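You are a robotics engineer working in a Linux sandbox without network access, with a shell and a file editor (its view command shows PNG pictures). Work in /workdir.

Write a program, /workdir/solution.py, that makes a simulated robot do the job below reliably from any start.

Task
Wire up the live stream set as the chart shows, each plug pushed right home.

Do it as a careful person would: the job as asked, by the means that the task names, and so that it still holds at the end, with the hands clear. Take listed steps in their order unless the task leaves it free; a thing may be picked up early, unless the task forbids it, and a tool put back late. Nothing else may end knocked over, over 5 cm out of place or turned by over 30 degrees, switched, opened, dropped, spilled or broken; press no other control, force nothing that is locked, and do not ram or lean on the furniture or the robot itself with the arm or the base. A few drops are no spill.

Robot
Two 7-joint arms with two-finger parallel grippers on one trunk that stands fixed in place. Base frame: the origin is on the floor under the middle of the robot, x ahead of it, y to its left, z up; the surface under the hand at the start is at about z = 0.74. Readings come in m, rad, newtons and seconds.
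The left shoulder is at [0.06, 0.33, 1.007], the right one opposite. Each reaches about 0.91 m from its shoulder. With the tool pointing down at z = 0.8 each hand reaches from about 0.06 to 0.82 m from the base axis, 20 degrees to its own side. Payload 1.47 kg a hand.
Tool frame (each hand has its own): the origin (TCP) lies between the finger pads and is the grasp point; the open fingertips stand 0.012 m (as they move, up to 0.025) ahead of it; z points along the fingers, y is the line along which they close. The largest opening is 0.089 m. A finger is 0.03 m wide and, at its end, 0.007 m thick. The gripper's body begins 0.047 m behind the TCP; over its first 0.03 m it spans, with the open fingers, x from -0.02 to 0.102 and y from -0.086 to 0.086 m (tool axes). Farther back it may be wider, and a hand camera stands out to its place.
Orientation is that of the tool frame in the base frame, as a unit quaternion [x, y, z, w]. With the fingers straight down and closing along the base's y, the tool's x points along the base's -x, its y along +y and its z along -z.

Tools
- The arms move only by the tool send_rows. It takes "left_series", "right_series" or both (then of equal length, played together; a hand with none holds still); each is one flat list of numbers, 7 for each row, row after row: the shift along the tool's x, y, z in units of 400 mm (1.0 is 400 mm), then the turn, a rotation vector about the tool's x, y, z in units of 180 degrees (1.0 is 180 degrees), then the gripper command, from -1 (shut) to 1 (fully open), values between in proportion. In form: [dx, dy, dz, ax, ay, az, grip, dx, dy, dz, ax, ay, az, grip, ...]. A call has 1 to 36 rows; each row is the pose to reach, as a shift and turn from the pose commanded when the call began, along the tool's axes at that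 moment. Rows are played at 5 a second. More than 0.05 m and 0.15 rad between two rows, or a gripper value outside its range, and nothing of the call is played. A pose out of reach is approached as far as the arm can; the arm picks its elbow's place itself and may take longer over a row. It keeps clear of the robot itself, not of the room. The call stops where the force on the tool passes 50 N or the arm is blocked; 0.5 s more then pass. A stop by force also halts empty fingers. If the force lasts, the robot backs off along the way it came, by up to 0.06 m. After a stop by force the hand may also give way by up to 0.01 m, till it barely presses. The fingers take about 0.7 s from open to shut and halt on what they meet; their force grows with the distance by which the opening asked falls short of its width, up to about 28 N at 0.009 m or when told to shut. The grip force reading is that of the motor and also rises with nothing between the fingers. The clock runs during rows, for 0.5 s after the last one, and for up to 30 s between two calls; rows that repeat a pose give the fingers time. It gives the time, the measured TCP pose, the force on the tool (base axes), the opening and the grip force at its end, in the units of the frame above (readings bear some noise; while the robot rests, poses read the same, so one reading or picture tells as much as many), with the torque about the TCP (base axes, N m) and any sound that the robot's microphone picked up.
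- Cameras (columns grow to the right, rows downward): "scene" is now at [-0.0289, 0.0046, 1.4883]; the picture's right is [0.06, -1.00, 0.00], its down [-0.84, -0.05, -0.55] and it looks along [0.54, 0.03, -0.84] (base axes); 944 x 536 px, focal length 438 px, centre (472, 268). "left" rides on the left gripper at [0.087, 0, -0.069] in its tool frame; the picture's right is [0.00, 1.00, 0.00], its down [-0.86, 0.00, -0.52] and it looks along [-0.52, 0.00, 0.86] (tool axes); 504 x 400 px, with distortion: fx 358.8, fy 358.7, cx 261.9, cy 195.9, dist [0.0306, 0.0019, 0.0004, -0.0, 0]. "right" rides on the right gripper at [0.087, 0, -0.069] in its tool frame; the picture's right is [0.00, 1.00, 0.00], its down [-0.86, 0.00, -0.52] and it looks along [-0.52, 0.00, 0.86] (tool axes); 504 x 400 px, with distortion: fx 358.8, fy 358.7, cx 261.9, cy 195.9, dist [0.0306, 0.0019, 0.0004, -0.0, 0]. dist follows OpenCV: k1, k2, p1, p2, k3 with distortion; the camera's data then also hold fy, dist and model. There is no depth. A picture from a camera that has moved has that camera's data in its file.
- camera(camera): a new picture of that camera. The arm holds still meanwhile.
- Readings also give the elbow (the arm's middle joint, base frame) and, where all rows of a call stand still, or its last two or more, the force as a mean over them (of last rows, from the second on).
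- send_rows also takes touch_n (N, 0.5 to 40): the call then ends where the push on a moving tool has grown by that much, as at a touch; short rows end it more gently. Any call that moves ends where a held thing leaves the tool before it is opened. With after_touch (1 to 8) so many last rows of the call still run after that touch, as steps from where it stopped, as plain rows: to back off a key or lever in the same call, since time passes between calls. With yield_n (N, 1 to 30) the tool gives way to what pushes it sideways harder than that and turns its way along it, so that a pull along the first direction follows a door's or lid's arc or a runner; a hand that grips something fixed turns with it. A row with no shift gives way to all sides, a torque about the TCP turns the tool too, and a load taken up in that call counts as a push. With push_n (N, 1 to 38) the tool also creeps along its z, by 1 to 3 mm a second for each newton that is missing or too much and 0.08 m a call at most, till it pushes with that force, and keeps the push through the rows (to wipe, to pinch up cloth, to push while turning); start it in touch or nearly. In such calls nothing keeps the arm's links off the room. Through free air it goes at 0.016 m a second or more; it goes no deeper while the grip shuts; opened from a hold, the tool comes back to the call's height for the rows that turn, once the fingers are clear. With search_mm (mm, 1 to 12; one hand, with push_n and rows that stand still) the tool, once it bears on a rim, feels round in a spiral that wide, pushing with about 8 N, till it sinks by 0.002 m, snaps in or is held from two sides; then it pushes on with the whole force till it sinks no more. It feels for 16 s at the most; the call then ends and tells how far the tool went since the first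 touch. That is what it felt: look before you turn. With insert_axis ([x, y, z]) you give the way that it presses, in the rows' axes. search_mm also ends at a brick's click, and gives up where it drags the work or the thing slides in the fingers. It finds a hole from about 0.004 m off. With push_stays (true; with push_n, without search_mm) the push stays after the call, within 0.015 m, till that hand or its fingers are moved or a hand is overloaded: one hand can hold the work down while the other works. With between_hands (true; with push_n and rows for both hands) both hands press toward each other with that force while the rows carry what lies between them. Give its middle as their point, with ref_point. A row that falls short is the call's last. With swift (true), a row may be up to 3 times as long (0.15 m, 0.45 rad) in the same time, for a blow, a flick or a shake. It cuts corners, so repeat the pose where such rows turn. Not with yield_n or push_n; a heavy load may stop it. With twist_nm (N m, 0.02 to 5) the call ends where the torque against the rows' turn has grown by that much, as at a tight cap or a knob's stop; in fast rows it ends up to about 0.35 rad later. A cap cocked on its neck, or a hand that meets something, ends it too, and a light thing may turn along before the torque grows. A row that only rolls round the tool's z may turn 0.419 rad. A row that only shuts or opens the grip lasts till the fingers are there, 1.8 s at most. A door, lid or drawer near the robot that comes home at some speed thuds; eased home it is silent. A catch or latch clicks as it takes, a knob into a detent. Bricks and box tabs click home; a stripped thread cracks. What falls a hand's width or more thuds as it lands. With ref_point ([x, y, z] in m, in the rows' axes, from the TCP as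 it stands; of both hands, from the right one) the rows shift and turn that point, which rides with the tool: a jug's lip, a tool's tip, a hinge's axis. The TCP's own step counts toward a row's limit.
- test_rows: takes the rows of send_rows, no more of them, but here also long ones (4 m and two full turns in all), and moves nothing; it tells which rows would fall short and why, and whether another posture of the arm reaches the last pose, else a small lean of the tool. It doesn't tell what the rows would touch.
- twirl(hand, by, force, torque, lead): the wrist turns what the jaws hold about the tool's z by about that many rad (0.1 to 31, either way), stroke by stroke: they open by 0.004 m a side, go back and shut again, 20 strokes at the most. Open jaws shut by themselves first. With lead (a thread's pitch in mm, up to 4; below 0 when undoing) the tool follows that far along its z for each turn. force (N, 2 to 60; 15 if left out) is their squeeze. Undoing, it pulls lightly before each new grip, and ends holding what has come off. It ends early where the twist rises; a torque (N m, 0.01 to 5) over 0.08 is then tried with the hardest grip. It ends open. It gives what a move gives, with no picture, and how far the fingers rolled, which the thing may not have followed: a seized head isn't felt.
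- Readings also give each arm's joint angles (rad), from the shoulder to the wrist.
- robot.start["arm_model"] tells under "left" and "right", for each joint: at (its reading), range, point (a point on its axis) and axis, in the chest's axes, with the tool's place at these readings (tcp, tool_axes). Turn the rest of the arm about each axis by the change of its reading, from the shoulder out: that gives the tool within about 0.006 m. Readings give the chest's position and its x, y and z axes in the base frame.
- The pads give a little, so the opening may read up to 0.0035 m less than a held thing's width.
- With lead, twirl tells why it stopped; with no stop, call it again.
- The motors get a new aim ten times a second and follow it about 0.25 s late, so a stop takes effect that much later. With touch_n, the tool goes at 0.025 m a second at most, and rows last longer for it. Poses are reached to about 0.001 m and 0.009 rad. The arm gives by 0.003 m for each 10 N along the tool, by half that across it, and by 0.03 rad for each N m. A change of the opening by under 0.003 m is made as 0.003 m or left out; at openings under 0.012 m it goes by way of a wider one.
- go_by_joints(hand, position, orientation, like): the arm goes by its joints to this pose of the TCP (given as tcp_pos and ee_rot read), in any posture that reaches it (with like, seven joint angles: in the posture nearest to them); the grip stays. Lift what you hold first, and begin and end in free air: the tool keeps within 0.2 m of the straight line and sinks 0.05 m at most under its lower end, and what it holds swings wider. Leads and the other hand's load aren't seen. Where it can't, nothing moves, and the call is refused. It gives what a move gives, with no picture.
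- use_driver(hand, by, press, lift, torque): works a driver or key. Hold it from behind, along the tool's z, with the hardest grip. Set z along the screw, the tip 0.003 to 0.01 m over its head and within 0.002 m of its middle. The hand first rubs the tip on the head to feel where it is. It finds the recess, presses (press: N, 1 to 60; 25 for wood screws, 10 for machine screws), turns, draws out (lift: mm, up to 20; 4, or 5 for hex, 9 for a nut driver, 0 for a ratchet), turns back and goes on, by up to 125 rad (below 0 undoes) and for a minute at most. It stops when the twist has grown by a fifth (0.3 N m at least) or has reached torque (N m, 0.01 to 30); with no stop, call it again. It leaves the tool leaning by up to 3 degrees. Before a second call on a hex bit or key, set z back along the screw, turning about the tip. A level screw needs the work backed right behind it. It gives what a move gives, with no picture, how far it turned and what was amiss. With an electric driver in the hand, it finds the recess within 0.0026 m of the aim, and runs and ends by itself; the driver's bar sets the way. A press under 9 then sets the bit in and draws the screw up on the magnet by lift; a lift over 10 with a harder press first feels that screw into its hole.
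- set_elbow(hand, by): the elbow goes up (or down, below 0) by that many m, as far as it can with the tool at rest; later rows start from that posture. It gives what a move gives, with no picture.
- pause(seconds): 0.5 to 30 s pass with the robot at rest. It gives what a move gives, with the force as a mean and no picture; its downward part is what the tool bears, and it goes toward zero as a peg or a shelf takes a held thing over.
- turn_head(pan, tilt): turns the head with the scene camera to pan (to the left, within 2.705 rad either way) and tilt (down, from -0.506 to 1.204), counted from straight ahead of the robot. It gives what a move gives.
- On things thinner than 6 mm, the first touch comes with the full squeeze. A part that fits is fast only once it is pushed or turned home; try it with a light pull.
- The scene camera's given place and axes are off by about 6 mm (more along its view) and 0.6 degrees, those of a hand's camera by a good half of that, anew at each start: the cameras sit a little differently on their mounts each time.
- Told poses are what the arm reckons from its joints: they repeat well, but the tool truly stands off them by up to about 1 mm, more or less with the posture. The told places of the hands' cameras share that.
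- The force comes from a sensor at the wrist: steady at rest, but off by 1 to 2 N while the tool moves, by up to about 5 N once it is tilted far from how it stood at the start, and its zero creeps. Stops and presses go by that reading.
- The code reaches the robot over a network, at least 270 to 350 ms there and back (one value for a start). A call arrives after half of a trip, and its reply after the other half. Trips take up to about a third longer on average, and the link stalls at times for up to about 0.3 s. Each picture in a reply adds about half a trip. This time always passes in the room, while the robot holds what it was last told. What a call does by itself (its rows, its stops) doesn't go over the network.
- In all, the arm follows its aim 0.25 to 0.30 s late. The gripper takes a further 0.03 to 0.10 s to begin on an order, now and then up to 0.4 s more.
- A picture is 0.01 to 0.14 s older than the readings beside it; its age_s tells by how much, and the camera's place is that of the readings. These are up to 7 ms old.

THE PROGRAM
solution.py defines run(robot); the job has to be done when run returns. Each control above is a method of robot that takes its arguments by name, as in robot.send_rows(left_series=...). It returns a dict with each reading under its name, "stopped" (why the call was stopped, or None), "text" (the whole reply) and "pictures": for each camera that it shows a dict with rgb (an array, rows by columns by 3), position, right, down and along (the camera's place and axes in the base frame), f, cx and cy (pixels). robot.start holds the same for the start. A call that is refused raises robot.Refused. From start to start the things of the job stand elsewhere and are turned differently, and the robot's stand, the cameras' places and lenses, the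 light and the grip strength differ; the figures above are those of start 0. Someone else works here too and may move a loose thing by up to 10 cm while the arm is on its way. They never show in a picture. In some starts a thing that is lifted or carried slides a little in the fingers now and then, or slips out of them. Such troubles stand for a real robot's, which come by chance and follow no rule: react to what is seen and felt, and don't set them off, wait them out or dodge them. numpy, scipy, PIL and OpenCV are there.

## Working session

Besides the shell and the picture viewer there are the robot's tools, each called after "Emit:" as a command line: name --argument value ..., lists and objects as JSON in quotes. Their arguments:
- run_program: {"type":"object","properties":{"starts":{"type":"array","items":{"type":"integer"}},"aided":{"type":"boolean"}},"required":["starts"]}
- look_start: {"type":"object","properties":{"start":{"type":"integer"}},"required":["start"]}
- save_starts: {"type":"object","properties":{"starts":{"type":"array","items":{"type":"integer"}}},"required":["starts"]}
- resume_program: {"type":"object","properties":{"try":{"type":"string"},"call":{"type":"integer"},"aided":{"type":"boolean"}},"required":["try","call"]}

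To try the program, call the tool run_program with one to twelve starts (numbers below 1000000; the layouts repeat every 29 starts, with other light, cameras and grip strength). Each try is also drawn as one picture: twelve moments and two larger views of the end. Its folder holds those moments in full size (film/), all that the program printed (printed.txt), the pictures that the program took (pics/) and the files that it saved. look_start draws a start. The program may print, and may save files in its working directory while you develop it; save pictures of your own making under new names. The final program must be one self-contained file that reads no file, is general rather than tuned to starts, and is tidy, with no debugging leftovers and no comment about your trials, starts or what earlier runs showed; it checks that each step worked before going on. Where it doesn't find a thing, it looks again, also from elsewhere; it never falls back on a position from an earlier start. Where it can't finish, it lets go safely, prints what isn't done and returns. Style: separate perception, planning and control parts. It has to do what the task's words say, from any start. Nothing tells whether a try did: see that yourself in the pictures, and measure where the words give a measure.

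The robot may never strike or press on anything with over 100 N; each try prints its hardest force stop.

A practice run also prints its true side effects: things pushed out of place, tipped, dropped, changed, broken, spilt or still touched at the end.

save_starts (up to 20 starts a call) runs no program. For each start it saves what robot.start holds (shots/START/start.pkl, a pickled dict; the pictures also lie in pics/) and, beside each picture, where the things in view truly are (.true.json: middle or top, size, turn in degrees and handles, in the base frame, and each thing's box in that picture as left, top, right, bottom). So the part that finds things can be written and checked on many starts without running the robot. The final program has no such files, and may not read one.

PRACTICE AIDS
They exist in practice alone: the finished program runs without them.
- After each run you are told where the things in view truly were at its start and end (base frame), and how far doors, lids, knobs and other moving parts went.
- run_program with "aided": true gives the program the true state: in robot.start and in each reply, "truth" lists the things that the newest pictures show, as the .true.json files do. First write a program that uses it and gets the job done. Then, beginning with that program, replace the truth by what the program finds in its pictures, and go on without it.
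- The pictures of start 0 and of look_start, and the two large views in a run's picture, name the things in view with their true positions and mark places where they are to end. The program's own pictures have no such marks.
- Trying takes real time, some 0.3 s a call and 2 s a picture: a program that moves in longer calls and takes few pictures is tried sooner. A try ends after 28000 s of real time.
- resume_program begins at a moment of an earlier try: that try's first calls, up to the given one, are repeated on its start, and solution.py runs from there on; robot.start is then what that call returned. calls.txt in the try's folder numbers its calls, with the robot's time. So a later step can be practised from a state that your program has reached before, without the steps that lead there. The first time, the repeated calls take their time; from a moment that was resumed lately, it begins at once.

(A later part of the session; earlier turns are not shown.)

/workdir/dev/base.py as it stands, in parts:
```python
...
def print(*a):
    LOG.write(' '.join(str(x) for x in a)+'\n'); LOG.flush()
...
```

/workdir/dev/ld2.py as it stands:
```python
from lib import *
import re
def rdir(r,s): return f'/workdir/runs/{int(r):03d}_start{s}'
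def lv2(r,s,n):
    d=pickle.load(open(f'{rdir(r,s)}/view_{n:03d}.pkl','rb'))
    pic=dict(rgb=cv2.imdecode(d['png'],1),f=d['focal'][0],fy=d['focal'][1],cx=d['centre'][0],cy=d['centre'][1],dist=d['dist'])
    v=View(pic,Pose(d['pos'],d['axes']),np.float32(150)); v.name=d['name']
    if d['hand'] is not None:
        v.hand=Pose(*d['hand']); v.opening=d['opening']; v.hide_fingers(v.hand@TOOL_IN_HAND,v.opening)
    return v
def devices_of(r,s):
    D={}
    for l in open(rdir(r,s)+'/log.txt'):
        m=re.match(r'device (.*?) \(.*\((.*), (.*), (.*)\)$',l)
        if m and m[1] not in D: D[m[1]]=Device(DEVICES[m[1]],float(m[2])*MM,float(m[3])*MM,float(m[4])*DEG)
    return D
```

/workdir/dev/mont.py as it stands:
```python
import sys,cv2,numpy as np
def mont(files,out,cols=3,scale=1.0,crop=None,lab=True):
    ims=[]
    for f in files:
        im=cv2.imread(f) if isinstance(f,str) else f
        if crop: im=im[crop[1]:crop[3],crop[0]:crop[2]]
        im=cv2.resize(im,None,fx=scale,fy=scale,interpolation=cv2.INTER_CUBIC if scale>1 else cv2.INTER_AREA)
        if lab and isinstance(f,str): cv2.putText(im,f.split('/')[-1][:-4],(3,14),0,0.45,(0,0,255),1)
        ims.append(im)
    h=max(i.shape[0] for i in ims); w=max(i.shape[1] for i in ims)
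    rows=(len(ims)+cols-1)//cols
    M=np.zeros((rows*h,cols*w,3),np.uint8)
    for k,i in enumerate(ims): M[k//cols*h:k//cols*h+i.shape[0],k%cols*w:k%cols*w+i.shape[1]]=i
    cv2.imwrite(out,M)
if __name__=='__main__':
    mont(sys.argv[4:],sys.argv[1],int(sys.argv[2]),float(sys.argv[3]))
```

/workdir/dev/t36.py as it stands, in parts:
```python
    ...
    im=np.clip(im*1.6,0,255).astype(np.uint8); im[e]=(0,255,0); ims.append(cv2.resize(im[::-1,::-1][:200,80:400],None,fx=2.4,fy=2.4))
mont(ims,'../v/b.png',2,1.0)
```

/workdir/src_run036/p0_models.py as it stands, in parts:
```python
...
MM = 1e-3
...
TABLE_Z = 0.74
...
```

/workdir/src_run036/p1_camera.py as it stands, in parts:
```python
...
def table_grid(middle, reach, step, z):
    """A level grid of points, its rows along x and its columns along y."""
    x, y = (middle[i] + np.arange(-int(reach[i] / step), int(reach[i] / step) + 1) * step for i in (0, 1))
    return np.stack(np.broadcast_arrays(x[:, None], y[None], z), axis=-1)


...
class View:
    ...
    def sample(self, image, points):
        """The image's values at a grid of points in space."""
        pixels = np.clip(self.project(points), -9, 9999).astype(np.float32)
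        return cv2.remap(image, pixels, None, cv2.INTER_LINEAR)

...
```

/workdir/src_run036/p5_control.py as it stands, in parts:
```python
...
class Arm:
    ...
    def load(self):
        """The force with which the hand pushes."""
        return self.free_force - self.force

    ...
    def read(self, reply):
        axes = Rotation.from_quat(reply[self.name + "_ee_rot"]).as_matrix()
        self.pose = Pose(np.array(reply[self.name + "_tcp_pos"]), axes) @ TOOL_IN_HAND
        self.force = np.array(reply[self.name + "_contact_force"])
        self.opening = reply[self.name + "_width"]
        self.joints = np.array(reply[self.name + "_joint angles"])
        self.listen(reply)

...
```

View /workdir/v/b.png

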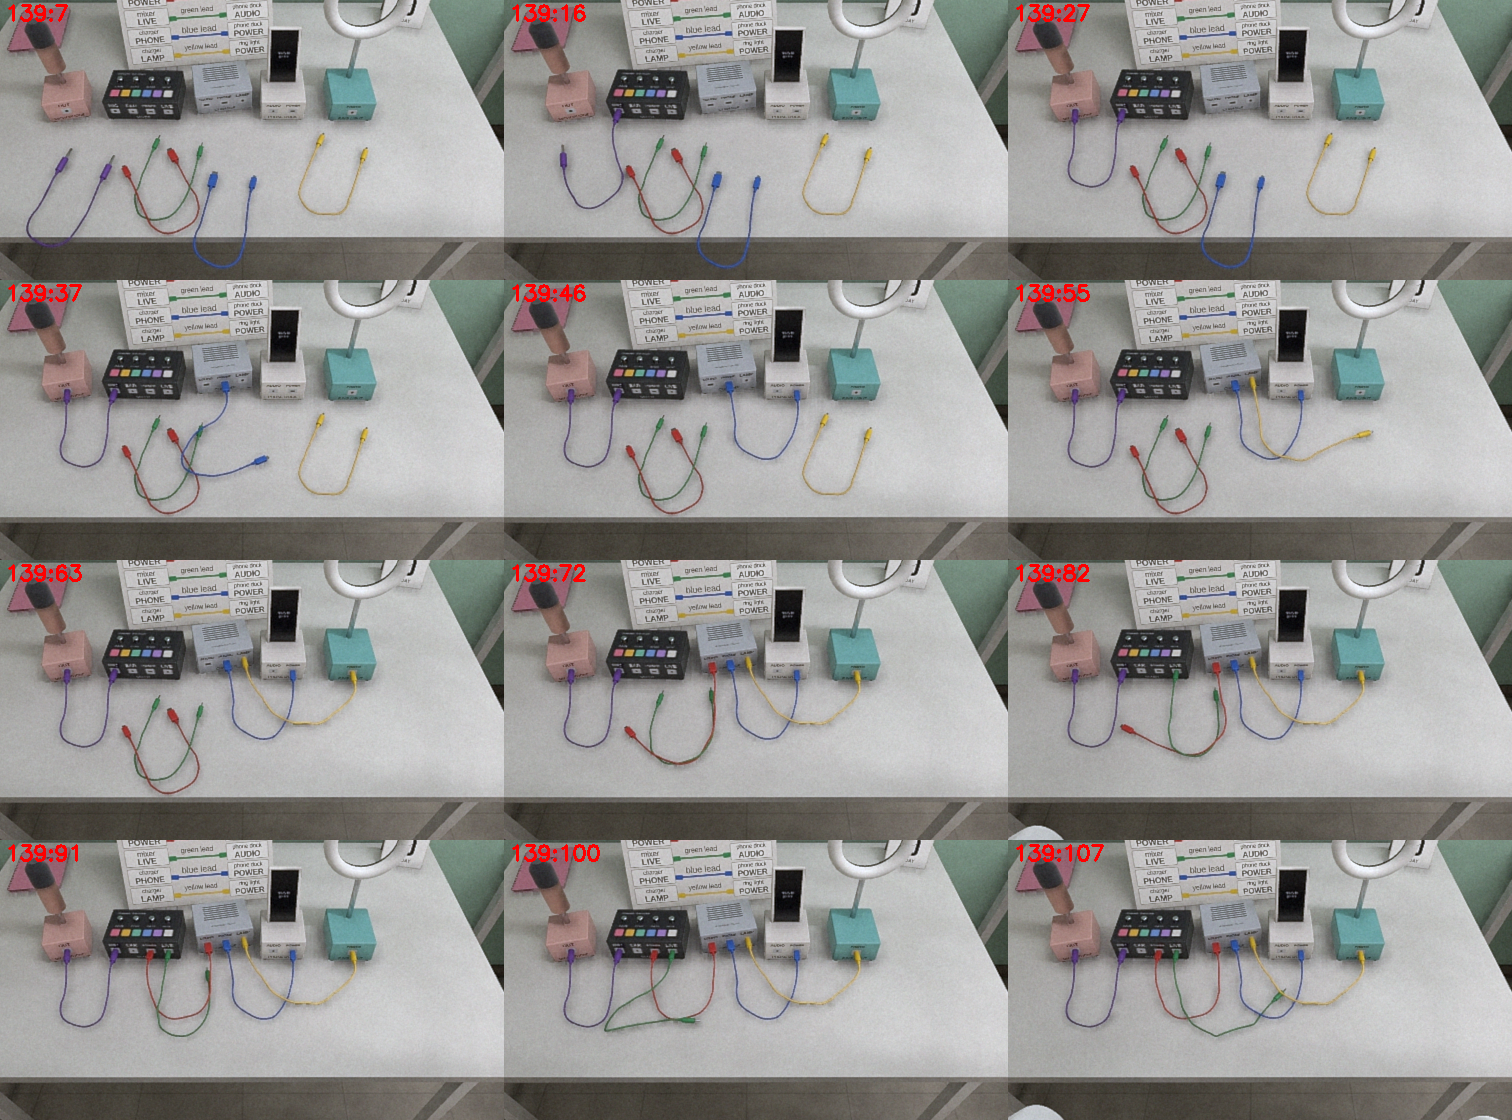

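```bash
cd /workdir && cat > dev/car.py <<'EOF'
import sys,glob,re
import numpy as np
for r in sys.argv[1:]:
  for d in sorted(glob.glob(f'/workdir/runs/{int(r):03d}_*')):
    L=open(d+'/log.txt').read().splitlines()
    state=None
    for i,l in enumerate(L):
        if l.startswith('  grasp '): g=l; state='g'
        elif l.startswith('  width') and state=='g': state='c'
        elif l.startswith('  touch') or l.startswith('NEXT') or 'scene' in l: state=None
        elif l.startswith('  sight') :
            m=re.findall(r'\((.*?), (.*?), (.*?)\)',l)
            if len(m)==2:
                a,b=np.array(m,float)
                if np.hypot(*(a-b)[:2])>3 or abs(a-b)[2]>2: print(d[-12:],i,'SIGHT MOVED',np.round(b-a,1),g[:60])
        elif state=='c' and l.startswith('      .'):
            F=np.array(eval(re.search(r' F (\[.*?\])',l)[1]))
            if np.linalg.norm(F)>3: print(d[-12:],i,F,g[8:90])
EOF
python3 dev/car.py 26 27 28 29 30 31 32 33 36
```

```text
026_start122 148 [ 4.2 -0.6 -1.8] purple lead to microphone OUT left firm cost 1.0 open 25.0 angles [18.8, 0.0, 0.0]
026_start122 405 [ 2.9  0.7 -1.4] yellow lead to ring light POWER right firm cost 1.0 open 23.0 angles [-58.2, 0.0, 
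026_start122 459 [ 3.8  0.6 -2.2] green lead to phone dock AUDIO right firm cost 1.0 open 22.0 angles [-1.7, 0.0, -0
026_start125 226 [ 4.6 -1.4 -2.8] purple lead to mixer MIC left firm cost 1.0 open 25.0 angles [38.3, 0.0, 0.0] hold
026_start125 286 [ 3.3 -0.9 -1.5] purple lead to microphone OUT left firm cost 1.0 open 25.0 angles [39.4, 0.0, 0.0]
026_start125 560 [ 2.5  1.2 -2.7] green lead to phone dock AUDIO right firm cost 1.0 open 22.0 angles [-25.8, 0.0, 0
026_start125 655 [ 2.5 -0.3 -1.8] yellow lead to ring light POWER right firm cost 1.0 open 23.0 angles [-84.0, 0.0, 
026_start127 75 [ 2.9 -0.9 -2.1] purple lead to mixer MIC left firm cost 1.0 open 25.0 angles [16.6, -0.0, -0.0] ho
026_start127 138 [ 3.9 -0.7 -2.1] purple lead to microphone OUT left firm cost 1.0 open 25.0 angles [15.9, 0.0, -0.0
026_start127 618 SIGHT MOVED [ 1.8  4.3 -2.7]   grasp yellow lead to ring light POWER right firm cost 1.0 
026_start127 823 [ 3.8 -0.9 -2.5] green lead to mixer LIVE left firm cost 1.0 open 22.0 angles [9.1, 0.0, 0.0] hold 
026_start127 868 [ 1.1  3.2 -1.6] green lead to phone dock AUDIO right LOOSE cost 7.1 open 17.0 angles [-34.0, 0.0, 
026_start127 916 [ 4.   0.8 -3.7] green lead to phone dock AUDIO right firm cost 3.0 open 27.5 angles [-28.0, 16.9, 
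026_start128 74 [ 2.6 -0.8 -1.8] purple lead to mixer MIC left firm cost 1.0 open 25.0 angles [7.2, -0.0, 0.0] hold
026_start128 136 [ 4.4 -1.3 -1.8] purple lead to microphone OUT left firm cost 1.0 open 25.0 angles [27.4, 0.0, 0.0]
026_start128 535 [ 3.1  0.8 -2.2] green lead to phone dock AUDIO right firm cost 1.0 open 22.0 angles [-59.1, -0.0, 
026_start131 75 [ 3.2 -0.1 -1.5] purple lead to mixer MIC left firm cost 1.0 open 25.0 angles [18.8, 0.0, 0.0] hold
026_start131 142 [ 2.9 -0.1 -1. ] purple lead to microphone OUT left firm cost 1.0 open 25.0 angles [28.5, 0.0, -0.0
026_start131 441 [ 2.9 -0.4 -0.7] red lead to mixer POWER left firm cost 1.0 open 24.0 angles [35.5, 0.0, 0.0] hold 
026_start131 488 [ 3.9  1.1 -1.5] yellow lead to charger LAMP right firm cost 1.0 open 23.0 angles [16.6, 0.0, 0.0] 
026_start131 612 [ 4.8 -0.4 -2.4] yellow lead to ring light POWER right firm cost 1.0 open 23.0 angles [-70.1, 0.0, 
026_start133 75 [ 2.8 -0.7 -2.3] purple lead to mixer MIC left firm cost 1.0 open 25.0 angles [-24.5, 0.0, 0.0] hol
026_start133 153 [ 4.7 -1.3 -2.4] purple lead to microphone OUT left firm cost 1.0 open 25.0 angles [9.6, 0.0, -0.0]
027_start127 62 [ 5.2 -1.1 -2.7] purple lead to microphone OUT left firm cost 1.0 open 25.0 angles [16.5, -0.0, 0.0
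029_start127 122 [ 3.8 -0.5 -1.9] green lead to mixer LIVE left firm cost 2.5 open 19.5 angles [10.3, 0.0, 0.0] hold
029_start127 171 [ 1.6  0.3 -2.8] green lead to phone dock AUDIO right firm cost 1.0 open 22.0 angles [-16.5, -0.0, 
/029_start32 117 [ 3.6 -0.7 -1.9] green lead to mixer LIVE left firm cost 1.0 open 22.0 angles [-26.3, 0.0, 0.0] hol
/029_start32 172 [ 3.7 -0.1 -2.1] green lead to phone dock AUDIO right firm cost 1.0 open 22.0 angles [-13.6, -0.0, 
/029_start57 62 [ 3.  -1.4 -1.3] purple lead to microphone OUT left firm cost 1.0 open 25.0 angles [-14.5, -0.0, 0.
/029_start57 112 [ 3.7 -1.  -1.7] green lead to mixer LIVE left firm cost 1.0 open 22.0 angles [-30.0, 0.0, -0.0] ho
/029_start63 61 [ 5.2 -1.9 -1.9] purple lead to microphone OUT left firm cost 1.0 open 25.0 angles [5.2, 0.0, -0.0]
/029_start63 121 [ 4.6 -1.9 -1.7] green lead to mixer LIVE left firm cost 1.0 open 22.0 angles [-32.4, 0.0, 0.0] hol
/029_start63 176 [ 3.8  0.8 -1.7] green lead to phone dock AUDIO right firm cost 1.0 open 22.0 angles [-41.1, 0.0, 0
030_start135 75 [ 3.9 -0.4 -2.6] purple lead to mixer MIC left firm cost 1.0 open 25.0 angles [-12.4, -0.0, -0.0] h
030_start135 445 [ 5.4  1.1 -3.1] green lead to phone dock AUDIO right firm cost 1.0 open 22.0 angles [26.3, 0.0, 0.
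030_start135 494 SIGHT MOVED [-3.1  0.6  0. ]   grasp red lead to charger SOUND left firm cost 1.0 open 28
030_start135 556 [ 2.9 -0.1 -1.5] green lead to mixer LIVE left firm cost 1.0 open 22.0 angles [87.5, 0.0, -0.0] hol
030_start136 75 [ 4.6 -1.7 -4.9] purple lead to mixer MIC left firm cost 1.0 open 25.0 angles [-20.7, 0.0, 0.0] hol
030_start136 147 [ 3.3 -0.5 -2. ] purple lead to microphone OUT left firm cost 1.0 open 25.0 angles [-5.4, 0.0, 0.0]
030_start136 380 [ 2.9 -0.5 -1.6] green lead to mixer LIVE left firm cost 1.0 open 22.0 angles [4.9, 0.0, 0.0] hold 
030_start136 604 [ 3.3  0.2 -2. ] green lead to phone dock AUDIO right firm cost 1.3 open 20.5 angles [-28.4, 0.0, -
030_start138 75 [ 2.5  0.2 -1.8] purple lead to mixer MIC left firm cost 1.0 open 25.0 angles [4.9, 0.0, -0.0] hold
030_start138 136 [ 4.  -0.6 -2.7] purple lead to microphone OUT left firm cost 1.0 open 25.0 angles [12.5, 0.0, 0.0]
030_start138 360 SIGHT MOVED [-1.8 -0.9 -3.7]   grasp blue lead to charger PHONE right firm cost 1.0 open 
030_start138 479 [ 3.8 -0.2 -1. ] green lead to phone dock AUDIO right firm cost 1.0 open 22.0 angles [24.3, -0.0, 0
030_start138 645 [ 2.9 -0.2 -1.9] green lead to mixer LIVE left firm cost 5.0 open 33.7 angles [55.2, -8.0, 0.0] hol
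030_start139 76 [ 3.4 -0.5 -2.9] purple lead to mixer MIC left firm cost 1.0 open 25.0 angles [-10.7, -0.0, -0.0] h
030_start139 137 [ 4.3 -0.9 -2.6] purple lead to microphone OUT left firm cost 1.0 open 25.0 angles [17.7, -0.0, 0.0
030_start139 413 [ 3.1  0.8 -2. ] yellow lead to ring light POWER right firm cost 1.0 open 23.0 angles [-67.7, 0.0, 
030_start139 514 [ 4.3  0.2 -3.1] green lead to mixer LIVE left firm cost 1.0 open 22.0 angles [-7.2, 0.0, 0.0] hold
030_start142 309 [ 3.6  0.2 -1.8] yellow lead to ring light POWER right firm cost 1.0 open 23.0 angles [-48.3, -0.0,
030_start142 361 [ 3.4 -1.3 -3.2] green lead to mixer LIVE left firm cost 1.0 open 22.0 angles [2.6, 5.6, -0.0] hold
030_start142 422 [ 4.2  0.1 -1.8] green lead to phone dock AUDIO right firm cost 1.0 open 22.0 angles [-67.2, 0.0, 0
030_start142 693 [ 4.6 -2.  -2.8] purple lead to mixer MIC left firm cost 1.0 open 25.0 angles [21.8, -0.0, 0.0] hol
030_start142 782 [ 4.  -1.  -1.3] purple lead to microphone OUT left firm cost 1.0 open 25.0 angles [21.8, 0.0, 0.0]
030_start143 75 [ 4.3  0.7 -3.7] purple lead to mixer MIC left firm cost 1.0 open 25.0 angles [-27.6, 0.0, 0.0] hol
030_start143 147 [ 5.1 -0.7 -4.5] purple lead to microphone OUT left firm cost 1.0 open 25.0 angles [-4.8, 0.0, -0.0
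030_start143 449 [ 4.5 -0.2 -3. ] green lead to mixer LIVE left firm cost 1.0 open 22.0 angles [14.1, 0.0, 0.0] hold
031_start138 75 [ 2.8 -0.3 -2.4] purple lead to mixer MIC left firm cost 1.0 open 25.0 angles [5.0, 0.0, 0.0] hold 
031_start138 406 SIGHT MOVED [-0.6 -0.3 -3.4]   grasp blue lead to charger PHONE right firm cost 1.0 open 
031_start138 511 [ 3.1  0.3 -2.1] green lead to mixer LIVE left firm cost 5.8 open 31.2 angles [44.2, 0.0, 0.0] hold
031_start138 657 [ 3.6  0.4 -1.5] green lead to phone dock AUDIO right firm cost 1.0 open 22.0 angles [-36.2, 0.0, 0
031_start138 758 [ 3.3 -0.3 -1.5] yellow lead to ring light POWER right firm cost 1.0 open 23.0 angles [-71.9, 0.0, 
031_start139 76 [ 3.1 -0.5 -3.7] purple lead to mixer MIC left firm cost 1.0 open 25.0 angles [-10.8, -0.0, -0.0] h
031_start139 137 [ 4.6 -0.7 -1.9] purple lead to microphone OUT left firm cost 1.0 open 25.0 angles [18.0, 0.0, -0.0
031_start139 470 [ 2.7 -0.5 -2.1] red lead to charger SOUND left firm cost 1.0 open 28.0 angles [30.0, 0.0, 0.0] hol
031_start139 521 [ 4.   0.3 -2. ] green lead to mixer LIVE left firm cost 1.0 open 22.0 angles [-11.2, 0.0, -0.0] ho
031_start139 790 SIGHT MOVED [0.8 0.  2.4]   grasp green lead to phone dock AUDIO right firm cost 6.5 o
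031_start142 271 [ 4.5  0.2 -2.5] yellow lead to ring light POWER right firm cost 1.0 open 23.0 angles [-60.1, -0.0,
031_start142 373 [ 4.8  0.6 -2.3] green lead to phone dock AUDIO right firm cost 1.0 open 22.0 angles [-62.8, 0.0, -
031_start142 562 [ 4.2 -1.  -2. ] purple lead to mixer MIC left firm cost 1.0 open 25.0 angles [21.7, -0.0, 0.0] hol
031_start142 640 [ 3.6 -1.6 -1.7] purple lead to microphone OUT left firm cost 1.0 open 25.0 angles [21.7, 0.0, -0.0
031_start143 75 [ 4.4 -0.2 -4.8] purple lead to mixer MIC left firm cost 1.0 open 25.0 angles [-27.6, 0.0, 0.0] hol
031_start143 152 [ 4.5 -0.5 -2.3] purple lead to microphone OUT left firm cost 1.0 open 25.0 angles [-4.5, 0.0, 0.0]
031_start143 453 [ 2.8 -0.4 -2.2] green lead to mixer LIVE left firm cost 1.0 open 22.0 angles [13.7, 0.0, 0.0] hold
031_start143 693 [-5.5 -0.2  0.2] green lead to phone dock AUDIO right firm cost 1.0 open 22.0 angles [-46.7, 10.5, 
032_start138 136 [ 4.5 -1.  -2.8] purple lead to microphone OUT left firm cost 1.0 open 25.0 angles [13.4, 0.0, 0.0]
032_start138 208 [ 2.9 -1.  -1.4] red lead to charger SOUND left firm cost 1.0 open 28.0 angles [-17.0, 0.0, 0.0] ho
032_start138 324 SIGHT MOVED [-1.4 -1.1 -2.3]   grasp blue lead to charger PHONE right firm cost 1.0 open 
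032_start138 448 [ 4.3  0.1 -1.3] green lead to phone dock AUDIO right firm cost 1.0 open 22.0 angles [24.1, -0.0, -
032_start139 75 [ 4.6 -0.6 -2.4] purple lead to mixer MIC left firm cost 1.0 open 25.0 angles [-10.8, 0.0, -0.0] ho
032_start139 136 [ 4.6 -0.  -2.4] purple lead to microphone OUT left firm cost 1.0 open 25.0 angles [17.6, 0.0, -0.0
032_start139 266 [ 2.1  1.7 -1.8] blue lead to phone dock POWER right firm cost 1.0 open 24.0 angles [-63.4, -0.0, -
032_start139 323 [ 3.  -1.7 -2. ] yellow lead to charger LAMP left firm cost 1.0 open 23.0 angles [-24.8, -0.0, 0.0]
032_start139 485 [ 3.7  0.3 -2.5] green lead to mixer LIVE left firm cost 1.0 open 22.0 angles [-9.1, 0.0, 0.0] hold
032_start148 320 [ 2.6  0.5 -2. ] purple lead to mixer MIC left firm cost 1.0 open 25.0 angles [-3.9, 0.0, 0.0] hold
032_start148 382 [ 5.9  0.4 -2.5] purple lead to microphone OUT left firm cost 1.0 open 25.0 angles [2.0, 0.0, -0.0]
032_start148 500 [ 3.9 -0.9 -1.4] green lead to mixer LIVE left firm cost 1.0 open 22.0 angles [-24.7, 0.0, 0.0] hol
032_start149 75 [ 3.7 -0.8 -3.6] purple lead to mixer MIC left firm cost 1.0 open 25.0 angles [1.0, -0.0, -0.0] hol
032_start149 137 [ 2.1 -1.8 -2.1] purple lead to microphone OUT left firm cost 1.0 open 25.0 angles [37.6, 0.0, 0.0]
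032_start149 458 [ 2.   0.5 -3.3] yellow lead to charger LAMP right firm cost 1.0 open 23.0 angles [-26.0, 0.0, -0.0
032_start149 506 [ 2.4  0.3 -3.4] green lead to phone dock AUDIO right firm cost 4.0 open 17.2 angles [-4.1, 0.0, 0.
032_start149 630 [ 5.6 -1.1 -2.8] green lead to mixer LIVE left firm cost 1.0 open 22.0 angles [34.1, -0.0, 0.0] hol
032_start150 74 [ 3.4 -1.4 -2.4] purple lead to mixer MIC left firm cost 1.0 open 25.0 angles [4.6, 0.0, 0.0] hold 
032_start150 146 [ 4.  -1.1 -2.2] purple lead to microphone OUT left firm cost 1.0 open 25.0 angles [4.1, 0.0, 0.0] 
032_start150 598 [4.8 2.6 0.3] green lead to mixer LIVE left LOOSE cost 11.4 open 15.5 angles [-31.7, 0.0, 0.0] h
032_start150 640 [ 3.7 -0.5 -2. ] green lead to mixer LIVE left firm cost 1.0 open 22.0 angles [4.3, 0.0, 0.0] hold 
032_start150 1013 [ 5.6  0.7 -3.1] green lead to phone dock AUDIO right firm cost 3.5 open 18.7 angles [-57.5, 0.0, 0
032_start153 75 [ 3.3 -1.2 -2.6] purple lead to mixer MIC left firm cost 1.0 open 25.0 angles [3.7, 0.0, 0.0] hold 
032_start153 179 [ 3.  -0.9 -1.5] purple lead to microphone OUT left firm cost 7.3 open 34.4 angles [-47.3, 0.0, 0.0
032_start153 476 [ 2.8  0.3 -2.6] yellow lead to ring light POWER right firm cost 1.0 open 23.0 angles [23.9, 0.0, 0
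032_start153 526 [ 2.5  1.4 -1.4] yellow lead to charger LAMP right firm cost 1.0 open 23.0 angles [54.0, 0.0, 0.0] 
032_start153 679 [ 5.6  0.9 -3.9] green lead to phone dock AUDIO right firm cost 1.0 open 22.0 angles [-43.0, 0.0, 0Traceback (most recent call last):
  File "/workdir/dev/car.py", line 5, in <module>
    L=open(d+'/log.txt').read().splitlines()
      ~~~~^^^^^^^^^^^^^^
FileNotFoundError: [Errno 2] No such file or directory: '/workdir/runs/033_start150/log.txt'
```

```bash
cd /workdir && for r in 28 29 30 31 32 36; do python3 dev/sum.py $r 2>/dev/null| grep -E "==|moved" | paste - - | cut -c1-190; done
```

```text
== 028_start127 []	    moved {'mic': (3, 0.6)}
== 029_start127 []	
== 030_start135 	    moved {'mic': (1, 0.5), 'mix': (5, 0.2), 'cha': (3, -1.1), 'pho': (4, 0.2), 'rin': (1, -0.2)}
== 030_start136 	    moved {'mic': (1, 0.4), 'mix': (4, -1.2), 'cha': (3, 0.0), 'pho': (4, -1.7), 'rin': (0, 0.1)}
== 030_start138 	    moved {'mic': (2, 0.0), 'mix': (24, 0.5), 'cha': (22, -1.3), 'pho': (2, -0.1), 'rin': (0, -0.2)}
== 030_start139 Not done: green lead to phone dock AUDIO	    moved {'cha': (16, 3.8), 'mic': (1, 0.3), 'mix': (2, 0.4), 'pho': (1, 0.2), 'rin': (1, 0.1)}
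== 030_start142 	    moved {'mix': (15, 2.8), 'mic': (2, 0.7), 'cha': (4, -1.2), 'pho': (7, -0.1), 'rin': (0, 0.0)}
== 030_start143 Not done: green lead to phone dock AUDIO	    moved {'mic': (2, 0.9), 'mix': (4, -0.7), 'cha': (3, 0.1), 'pho': (1, 0.8), 'rin': (1, 0.0)}
== 031_start138 	    moved {'cha': (37, -8.0), 'mix': (13, 5.4), 'mic': (4, 0.4), 'pho': (2, 0.4), 'rin': (0, 0.0)}
== 031_start139 	    moved {'pho': (10, -1.1), 'mic': (1, 0.2), 'mix': (3, 0.8), 'cha': (2, 0.7), 'rin': (1, 0.1)}
== 031_start142 	    moved {'mix': (9, -1.0), 'mic': (1, 0.2), 'cha': (4, -0.8), 'pho': (5, 0.0), 'rin': (1, 0.0)}
== 031_start143 	    moved {'mic': (2, 0.6), 'mix': (5, -0.6), 'cha': (3, -0.6), 'pho': (2, -0.9), 'rin': (0, -0.2)}
== 032_start138 	    moved {'mix': (6, 2.6), 'mic': (1, 0.4), 'cha': (14, -0.1), 'pho': (1, 0.0), 'rin': (1, 0.3)}
== 032_start139 	    moved {'mic': (1, 0.1), 'mix': (3, 0.8), 'cha': (4, 0.4), 'pho': (2, -0.3), 'rin': (1, -0.1)}
== 032_start148 	    moved {'mic': (1, 0.3), 'mix': (3, 0.7), 'cha': (2, -0.1), 'pho': (5, -0.1), 'rin': (1, -0.1)}
== 032_start149 	    moved {'mic': (1, 0.2), 'mix': (2, 0.3), 'cha': (3, -1.0), 'pho': (2, 0.4), 'rin': (1, 0.0)}
== 032_start150 Not done: green lead to mixer LIVE	    moved {'mix': (36, 10.2), 'mic': (1, 0.6), 'cha': (1, 1.3), 'pho': (2, -0.5), 'rin': (0, 0.1)}
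== 032_start153 	    moved {'mix': (13, -1.7), 'mic': (1, 0.3), 'cha': (4, -1.4), 'pho': (6, -2.1), 'rin': (1, -0.2)}
== 036_start127 	    moved {'mic': (1, 0.6), 'mix': (2, -0.4), 'cha': (8, -0.7), 'pho': (8, -0.2), 'rin': (1, -0.6)}
== 036_start138 	    moved {'mic': (5, 0.5), 'mix': (5, 1.9), 'cha': (10, -5.5), 'pho': (3, -0.1), 'rin': (1, 0.3)}
== 036_start139 Not done: green lead to phone dock AUDIO	    moved {'pho': (17, -11.6), 'mic': (1, 0.7), 'mix': (2, 0.6), 'cha': (77, -2.9), 'rin': (0, -0.1)}
== 036_start150 	    moved {'mix': (8, 1.3), 'mic': (1, 0.0), 'cha': (19, 8.4), 'pho': (4, -1.6), 'rin': (0, -0.2)}
== 036_start153 	    moved {'mic': (1, 0.9), 'mix': (5, -1.2), 'cha': (4, -0.2), 'pho': (6, -2.1), 'rin': (0, -0.1)}
== 036_start63 	    moved {'pho': (14, -4.0), 'mix': (11, 3.4), 'mic': (2, 0.2), 'cha': (18, 7.2), 'rin': (1, 0.3)}
```

```bash
cd /workdir && cat dev/lay.py | cut -c1-200 | head -20; ls shots | tr '\n' ' '; python3 - <<'EOF'
import json,glob
f=sorted(glob.glob('/workdir/shots/0/pics/*scene*.true.json'))
print(f)
d=json.load(open(f[0]))
print(type(d)); 
for t in (d if isinstance(d,list) else d.get('things',d)): print(str(t)[:200])
EOF
```

```text
from ld2 import *
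import glob,os
LAY={}
for d in sorted(glob.glob('/workdir/runs/0*_start*')):
    r,s=int(d.split('/')[-1][:3]),int(d.split('start')[-1])
    if r>=17 and os.path.exists(d+'/log.txt'):
        try: D=devices_of(r,s)
        except Exception: continue
        if len(D)==5: LAY[s%29]=D
if __name__=='__main__':
    for k in sorted(LAY): print(k,[(round(d.x*1000),round(d.y*1000),round(d.yaw/DEG)) for d in LAY[k].values()])
0 1 10 11 12 13 14 15 16 17 18 19 2 20 21 22 23 24 25 26 27 28 29 3 4 5 58 6 7 8 87 9 ['/workdir/shots/0/pics/000_scene.true.json']
<class 'dict'>
{'name': 'purple lead', 'centre': [0.385, 0.347, 0.743], 'corners': [[0.356, 0.407, 0.742], [0.318, 0.333, 0.742], [0.446, 0.261, 0.747], [0.49, 0.359, 0.747]], 'top_z': 0.748, 'box': [271, 240, 357, 
{'name': 'purple plug', 'centre': [0.523, 0.345, 0.747], 'size': [0.015, 0.015, 0.076], 'yaw': -114.0, 'tilt': 90, 'foot_top_z': [0.74, 0.755], 'box': [312, 215, 337, 242]}
{'name': 'purple plug', 'centre': [0.479, 0.246, 0.747], 'size': [0.015, 0.015, 0.076], 'yaw': -114.0, 'tilt': 90, 'foot_top_z': [0.74, 0.755], 'box': [356, 234, 379, 262]}
{'name': 'red lead', 'centre': [0.406, 0.059, 0.743], 'corners': [[0.478, 0.142, 0.745], [0.337, 0.074, 0.746], [0.364, 0.003, 0.743], [0.511, 0.039, 0.745]], 'top_z': 0.746, 'box': [417, 241, 488, 31
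{'name': 'red plug', 'centre': [0.497, 0.149, 0.745], 'size': [0.014, 0.01, 0.044], 'yaw': -70.0, 'tilt': 90, 'foot_top_z': [0.74, 0.749], 'box': [411, 235, 420, 252]}
{'name': 'red plug', 'centre': [0.533, 0.047, 0.745], 'size': [0.018, 0.01, 0.051], 'yaw': -70.0, 'tilt': 90, 'foot_top_z': [0.74, 0.75], 'box': [460, 222, 472, 242]}
{'name': 'green lead', 'centre': [0.324, 0.01, 0.743], 'corners': [[0.41, 0.079, 0.746], [0.254, 0.03, 0.741], [0.272, -0.037, 0.742], [0.427, -0.028, 0.746]], 'top_z': 0.746, 'box': [445, 277, 509, 3
{'name': 'green plug', 'centre': [0.433, 0.083, 0.746], 'size': [0.012, 0.012, 0.052], 'yaw': -80.0, 'tilt': 90, 'foot_top_z': [0.74, 0.752], 'box': [441, 260, 448, 283]}
{'name': 'green plug', 'centre': [0.451, -0.024, 0.746], 'size': [0.012, 0.012, 0.052], 'yaw': -81.0, 'tilt': 90, 'foot_top_z': [0.74, 0.752], 'box': [495, 256, 503, 278]}
{'name': 'blue lead', 'centre': [0.291, -0.108, 0.741], 'corners': [[0.247, -0.055, 0.74], [0.226, -0.137, 0.738], [0.378, -0.175, 0.745], [0.391, -0.068, 0.745]], 'top_z': 0.745, 'box': [508, 295, 57
{'name': 'blue plug', 'centre': [0.414, -0.072, 0.745], 'size': [0.018, 0.01, 0.051], 'yaw': -99.0, 'tilt': 90, 'foot_top_z': [0.74, 0.75], 'box': [517, 273, 529, 295]}
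{'name': 'blue plug', 'centre': [0.398, -0.178, 0.745], 'size': [0.014, 0.01, 0.044], 'yaw': -99.0, 'tilt': 90, 'foot_top_z': [0.74, 0.749], 'box': [574, 284, 583, 304]}
{'name': 'yellow lead', 'centre': [0.326, -0.357, 0.743], 'corners': [[0.273, -0.314, 0.742], [0.271, -0.4, 0.742], [0.418, -0.416, 0.746], [0.423, -0.308, 0.746]], 'top_z': 0.747, 'box': [644, 287, 7
{'name': 'yellow plug', 'centre': [0.446, -0.309, 0.746], 'size': [0.013, 0.013, 0.05], 'yaw': -93.0, 'tilt': 90, 'foot_top_z': [0.74, 0.753], 'box': [640, 266, 648, 288]}
{'name': 'yellow plug', 'centre': [0.44, -0.417, 0.746], 'size': [0.013, 0.013, 0.05], 'yaw': -93.0, 'tilt': 90, 'foot_top_z': [0.74, 0.753], 'box': [695, 271, 705, 293]}
{'name': 'phone dock', 'centre': [0.645, -0.233, 0.844], 'size': [0.11, 0.12, 0.207], 'yaw': -97.0, 'tilt': 0, 'foot_top_z': [0.74, 0.947], 'box': [569, 106, 629, 223]}
```

```bash
cd /workdir/dev && cat lib.py; cat > t50.py <<'EOF'
from ld2 import *
import glob
ims=[]
for r,s in ((36,139),(36,63),(36,150),(36,127),(32,148),(32,149),(31,142),(30,135)):
    v=lv2(r,s,7); D=devices_of(r,s)
    g=table_grid((0.5,0),(0.28,0.7),2*MM,TABLE_Z)
    im=np.clip(v.sample(v.rgb,g)*180,0,255).astype(np.uint8)[::-1,::-1,::-1].copy()
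    for x in (0.3,0.4,0.5): cv2.line(im,(0,int((0.78-x)/0.002)),(20,int((0.78-x)/0.002)),(0,0,255),1)
    cv2.putText(im,str(s),(25,20),0,0.7,(0,0,255),2); ims.append(im)
    prof=v.sample(v.grey,table_grid((0.35,0),(0.15,0.4),2*MM,TABLE_Z))
    e=[0.2+0.002*np.argmax(np.median(prof[:,a:a+40],axis=1)>0.8) for a in (0,180,360)]
    print(s,np.round(e,3),[round(d.x,3) for d in D.values()])
mont(ims,'../v/b.png',2,1.0)
EOF
python3 t50.py
```

```text
import glob,sys,pickle,time,json
sys.path.insert(0,'/workdir/dev')
from mont import mont
for f in sorted(glob.glob('/workdir/src/p*.py'))+['/workdir/dev/hooks.py']: exec(compile(open(f).read(),f,'exec'))
np.set_printoptions(suppress=True,precision=4,linewidth=200)
def trace(*a): print(*a)
KINDS={k.name:k for k in (JACK,MINI_JACK,BARREL,USB_A,USB_C)}
def rd(r): return sorted(glob.glob(f'/workdir/runs/{int(r):03d}_*'))[0]
def lv(r,n):
    d=pickle.load(open(f'{rd(r)}/view_{n:03d}.pkl','rb'))
    pic=dict(rgb=cv2.imdecode(d['png'],1),f=d['focal'][0],fy=d['focal'][1],cx=d['centre'][0],cy=d['centre'][1],dist=d['dist'])
    v=View(pic,Pose(d['pos'],d['axes']),np.float32(150)); v.name=d['name']
    if d['hand'] is not None:
        v.hand=Pose(*d['hand']); v.opening=d['opening']; v.hide_fingers(v.hand@TOOL_IN_HAND,v.opening)
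    return v
def show(v): return np.ascontiguousarray(np.clip(v.rgb[:,:,::-1]*200,0,255).astype(np.uint8))
139 [0.326 0.326 0.326] [0.644, 0.642, 0.673, 0.644, 0.639]
63 [0.374 0.376 0.376] [0.721, 0.708, 0.714, 0.689, 0.689]
150 [0.2 0.2 0.2] [0.723, 0.709, 0.715, 0.69, 0.69]
127 [0.278 0.278 0.276] [0.616, 0.613, 0.609, 0.677, 0.577]
148 [0.264 0.358 0.276] [0.619, 0.587, 0.633, 0.661, 0.585]
149 [0.274 0.272 0.274] [0.625, 0.618, 0.608, 0.572, 0.592]
142 [0.372 0.374 0.2  ] [0.764, 0.723, 0.701, 0.713, 0.688]
135 [0.376 0.374 0.2  ] [0.67, 0.692, 0.689, 0.734, 0.691]
```

View /workdir/v/b.png

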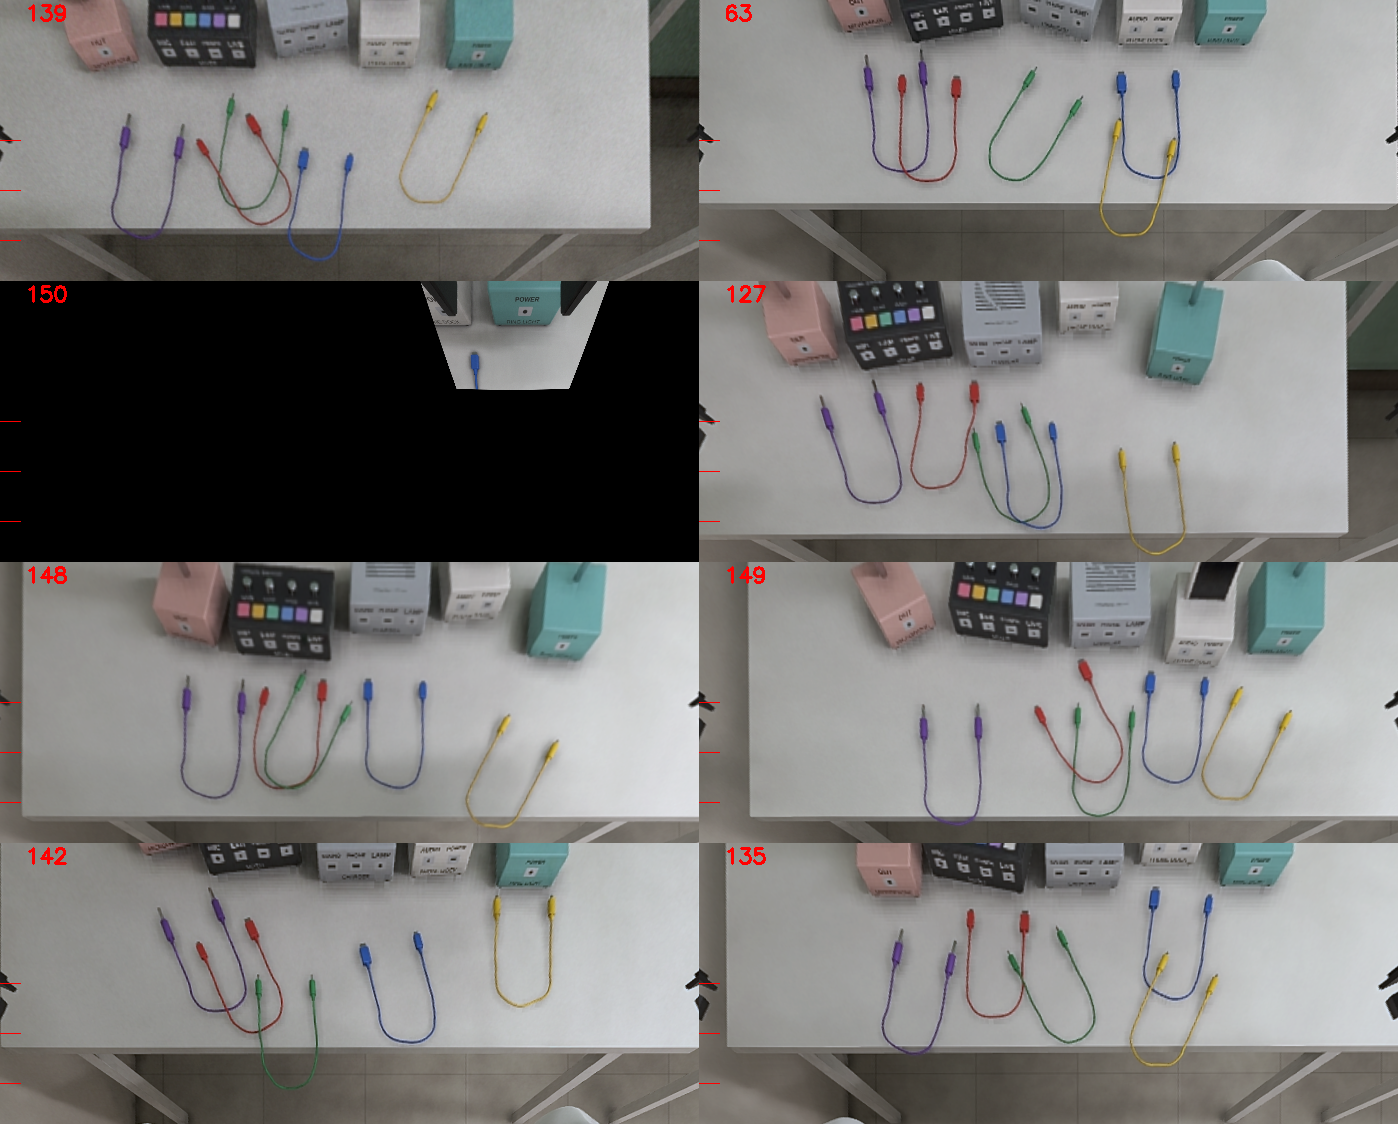

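```bash
cd /workdir && grep -n "out of reach" runs/02[3-9]_*/log.txt runs/03*/log.txt | cut -c1-150 | head -30; sed -n 1,289p src/p2_devices.py | grep -n "def \|^class"
```

```text
runs/023_start57/log.txt:815:      . r 955.7 [756.5, -185.2, 793.3] [-0.6, 0.9, -8.3] err [-4.3, 3.1, -0.3] 8.0 F [-2.2, 1.1, 1.2] w 11.6 J [0.2, 1.4,
runs/023_start57/log.txt:820:      . r 958.2 [758.4, -185.8, 793.0] [-0.5, 0.7, -7.1] err [-2.8, -0.8, -0.7] 1.2 F [0.6, 1.0, 0.3] w 11.6 J [0.2, 1.4,
runs/023_start57/log.txt:825:      . r 960.7 [761.8, -186.2, 793.2] [-0.4, 0.6, -5.2] err [-2.9, -0.2, 0.2] 2.0 F [2.7, 1.0, 0.4] w 11.6 J [0.2, 1.4, 
runs/023_start57/log.txt:830:      . r 963.1 [765.4, -188.1, 793.1] [-0.5, 0.7, -1.5] err [-3.1, -1.5, -0.2] 3.7 F [-4.6, -0.2, 1.5] w 11.6 J [0.1, 1.
runs/023_start57/log.txt:835:      . r 965.7 [767.2, -189.1, 793.1] [-0.5, 0.5, -0.5] err [-2.7, -0.1, -0.4] 1.1 F [1.2, 1.0, 0.3] w 11.6 J [0.1, 1.4,
runs/023_start57/log.txt:841:      . r 969.5 [765.7, -189.0, 829.8] [-0.0, 0.1, -1.0] err [-1.4, 0.2, -17.2] 0.8 F [0.1, -0.2, 0.6] w 23.5 J [0.2, 1.3
runs/023_start63/log.txt:719:      . r 844.4 [681.7, 28.6, 852.1] [0.2, 0.3, 0.3] err [-11.3, -7.4, 1.1] 0.5 F [0.4, 0.8, -0.5] w 88.7 J [0.6, 1.3, -0
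runs/023_start63/log.txt:885:      . r 1041.5 [698.5, 0.9, 846.8] [-17.9, -0.4, -0.3] err [10.0, -41.7, -0.2] 0.5 F [0.1, 0.3, -0.4] w 88.7 J [0.5, 1.
runs/031_start138/log.txt:237:      . l 248.8 [695.6, -8.4, 795.6] [-13.3, 0.9, -0.2] err [-5.4, -0.4, 9.8] 0.8 F [-4.0, 0.2, 4.9] w 18.0 J [0.5, 1.4,
runs/031_start138/log.txt:244:      . l 254.6 [693.4, -6.9, 824.4] [-13.2, 1.0, -0.2] err [-2.1, 1.0, -22.6] 0.2 F [-0.1, -0.0, 0.1] w 29.9 J [0.5, 1.
runs/031_start138/log.txt:795:      . r 917.8 [707.1, -17.5, 849.5] [-24.6, 0.0, 0.0] err [-2.2, -9.5, 2.5] 0.7 F [0.6, -0.9, 0.1] w 88.7 J [0.5, 1.3,
runs/031_start139/log.txt:674:      . l 695.3 [500.5, 152.7, 801.1] [-66.0, 0.3, 0.2] err [0.4, -2.2, 9.6] 0.7 F [-0.6, 0.4, -0.0] w 24.8 J [-0.9, 1.7
runs/031_start139/log.txt:675:      . l 696.8 [501.6, 155.0, 792.8] [-65.6, 0.3, 0.1] err [-1.3, -0.3, 26.3] 1.1 F [-0.5, 0.4, -0.0] w 24.8 J [-0.9, 1
runs/031_start139/log.txt:713:      . l 742.1 [501.8, 155.4, 837.0] [-65.9, -0.2, -0.1] err [-1.5, -0.1, 45.5] 0.9 F [-0.5, 0.6, -0.1] w 25.7 J [-0.8,
runs/031_start139/log.txt:714:      . l 744.4 [502.1, 156.7, 811.9] [-65.3, 0.2, 0.0] err [-2.6, 0.7, 45.4] 1.5 F [-0.6, 0.4, -0.0] w 25.7 J [-0.9, 1.
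runs/036_start139/log.txt:639:      . r 694.4 [456.7, 275.5, 775.5] [-79.4, -0.1, -0.2] err [6.9, -2.5, -2.0] 0.3 F [0.1, 0.5, -0.2] w 3.7 J [0.9, 1.4
runs/036_start139/log.txt:640:      . r 695.7 [456.1, 274.5, 813.7] [-79.4, 0.2, 0.0] err [-21.6, 325.7, 30.7] 79.5 F [0.5, 0.3, 0.4] w 3.7 J [1.0, 1.
runs/036_start63/log.txt:618:      . r 654.2 [503.8, -189.9, 775.0] [62.3, -0.1, -0.1] err [12.6, 2.2, -2.5] 0.2 F [0.3, -0.1, -0.1] w 3.2 J [-1.0, 1.
11:def lettering(text, bold):
17:def front_grid(kind, step, margin):
24:def front_drawing(kind, step, blur, margin):
31:    def paint(cover, shade):
34:    def write(text, bold, middle, level, size):
55:def detail(image, scale):
60:def likeness(image, pattern):
69:def search_front(view, kind, middle, reach, yaws, step):
105:def find_devices(view):
110:    def merit(matches):
118:def scene_correction(view, rough, exact):
127:class Mark:
136:def front_marks(kind):
153:def partial_likeness(image, seen, pattern, known):
157:    def total(values, weights):
168:def best_shift(score, least):
178:def bare(view, points):
183:def bare_detail(view, points):
191:def match_marks(view, device, reach):
214:def peak_offset(values):
219:def refine_front(view, device, reaches, yaw_spread=8 * DEG):
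233:        def misses(trial):
248:def measure_device(view, expected, reach):
250:    def guesses():
260:def track_front(before, now, device, label, leftward):
280:def has_moved(before, now, device):
```

```bash
cd /workdir && sed -n 243,250p runs/031_start138/log.txt | cut -c1-400; sed -n 640p runs/036_start139/log.txt; sed -n 841,845p runs/023_start57/log.txt | cut -c1-400; ls runs/036_start139 | grep -v pkl; grep -n "out of reach" runs/036_start139/calls.txt | cut -c1-600 | head
```

```text
      . l 253.0 [695.6, -8.4, 795.6] [-13.2, 0.9, -0.3] err [0.0, 0.0, 0.0] 0.2 F [-0.4, 0.3, -0.1] w 29.9 J [0.5, 1.4, 0.0, 0.4, -0.0, 1.4, -2.9] 
      . l 254.6 [693.4, -6.9, 824.4] [-13.2, 1.0, -0.2] err [-2.1, 1.0, -22.6] 0.2 F [-0.1, -0.0, 0.1] w 29.9 J [0.5, 1.3, 0.0, 0.5, 0.0, 1.4, -2.9] [('left hand out of reach, approached as far as the arm can', 'row 3 (row 3: the arm is stretched; short by 0.017 m and 0.0 rad)')]
      . l 259.9 [300.2, 499.8, 979.9] [64.8, -0.4, -0.1] err [-0.1, -0.3, -0.1] 0.4 F [0.8, -0.2, -0.3] w 88.4 J [-0.1, -0.7, -0.4, 2.6, -0.3, 1.3, -2.3] 
      . r 264.9 [686.0, -6.4, 846.3] [-14.1, -0.1, -0.2] err [2.4, -1.2, -0.7] 0.4 F [0.2, -0.1, 0.6] w 88.7 J [0.3, 1.1, 0.5, 0.8, -0.4, 1.3, -2.3] 
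      view 39 right
inspect red lead to charger SOUND (702.0, -56.5, -13.9) (701.6, -56.7, -20.4)
  gap fit 0.67 [-3.5, -1.1, -0.0] [-0.0, 0.4, 6.9]
      test left [705.4, -9.0, 792.6] [-20.4, -3.4, -0.0] left hand would fall short: row 2, 3 (row 2: the arm would meet the other arm; short by 0.104 m and 0.227 rad; no clear posture reaches the last pose from here; it does with the tool turned by [-0.471
      . r 695.7 [456.1, 274.5, 813.7] [-79.4, 0.2, 0.0] err [-21.6, 325.7, 30.7] 79.5 F [0.5, 0.3, 0.4] w 3.7 J [1.0, 1.3, 0.2, 0.4, -0.2, 1.4, -0.7] [('right hand out of reach, approached as far as the arm can', 'row 2 (row 2: the arm is stretched; short by 0.011 m and 0.0 rad)')]
      . r 969.5 [765.7, -189.0, 829.8] [-0.0, 0.1, -1.0] err [-1.4, 0.2, -17.2] 0.8 F [0.1, -0.2, 0.6] w 23.5 J [0.2, 1.3, 0.3, 0.4, -0.3, 1.5, -2.9] [('right hand out of reach, approached as far as the arm can', 'row 3 (row 3: the arm is stretched; short by 0.018 m and 0.0 rad)')]
      . r 971.2 [758.2, -188.3, 846.3] [-1.1, 0.1, 0.2] err [0.0, -0.2, -0.7] 0.3 F [0.1, -0.3, 0.4] w 88.7 J [0.2, 1.1, 0.0, 0.7, -0.0, 1.4, -2.9] 
      view 123 right
inspect green lead to phone dock AUDIO (787.7, -212.8, -1.2) (787.9, -212.6, -2.3)
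  gap fit 0.72 [-2.0, -0.6, -0.0] [0.0, 1.7, 1.0]
calls.txt
film
film.png
log.txt
pics
printed.txt
solution.py
```

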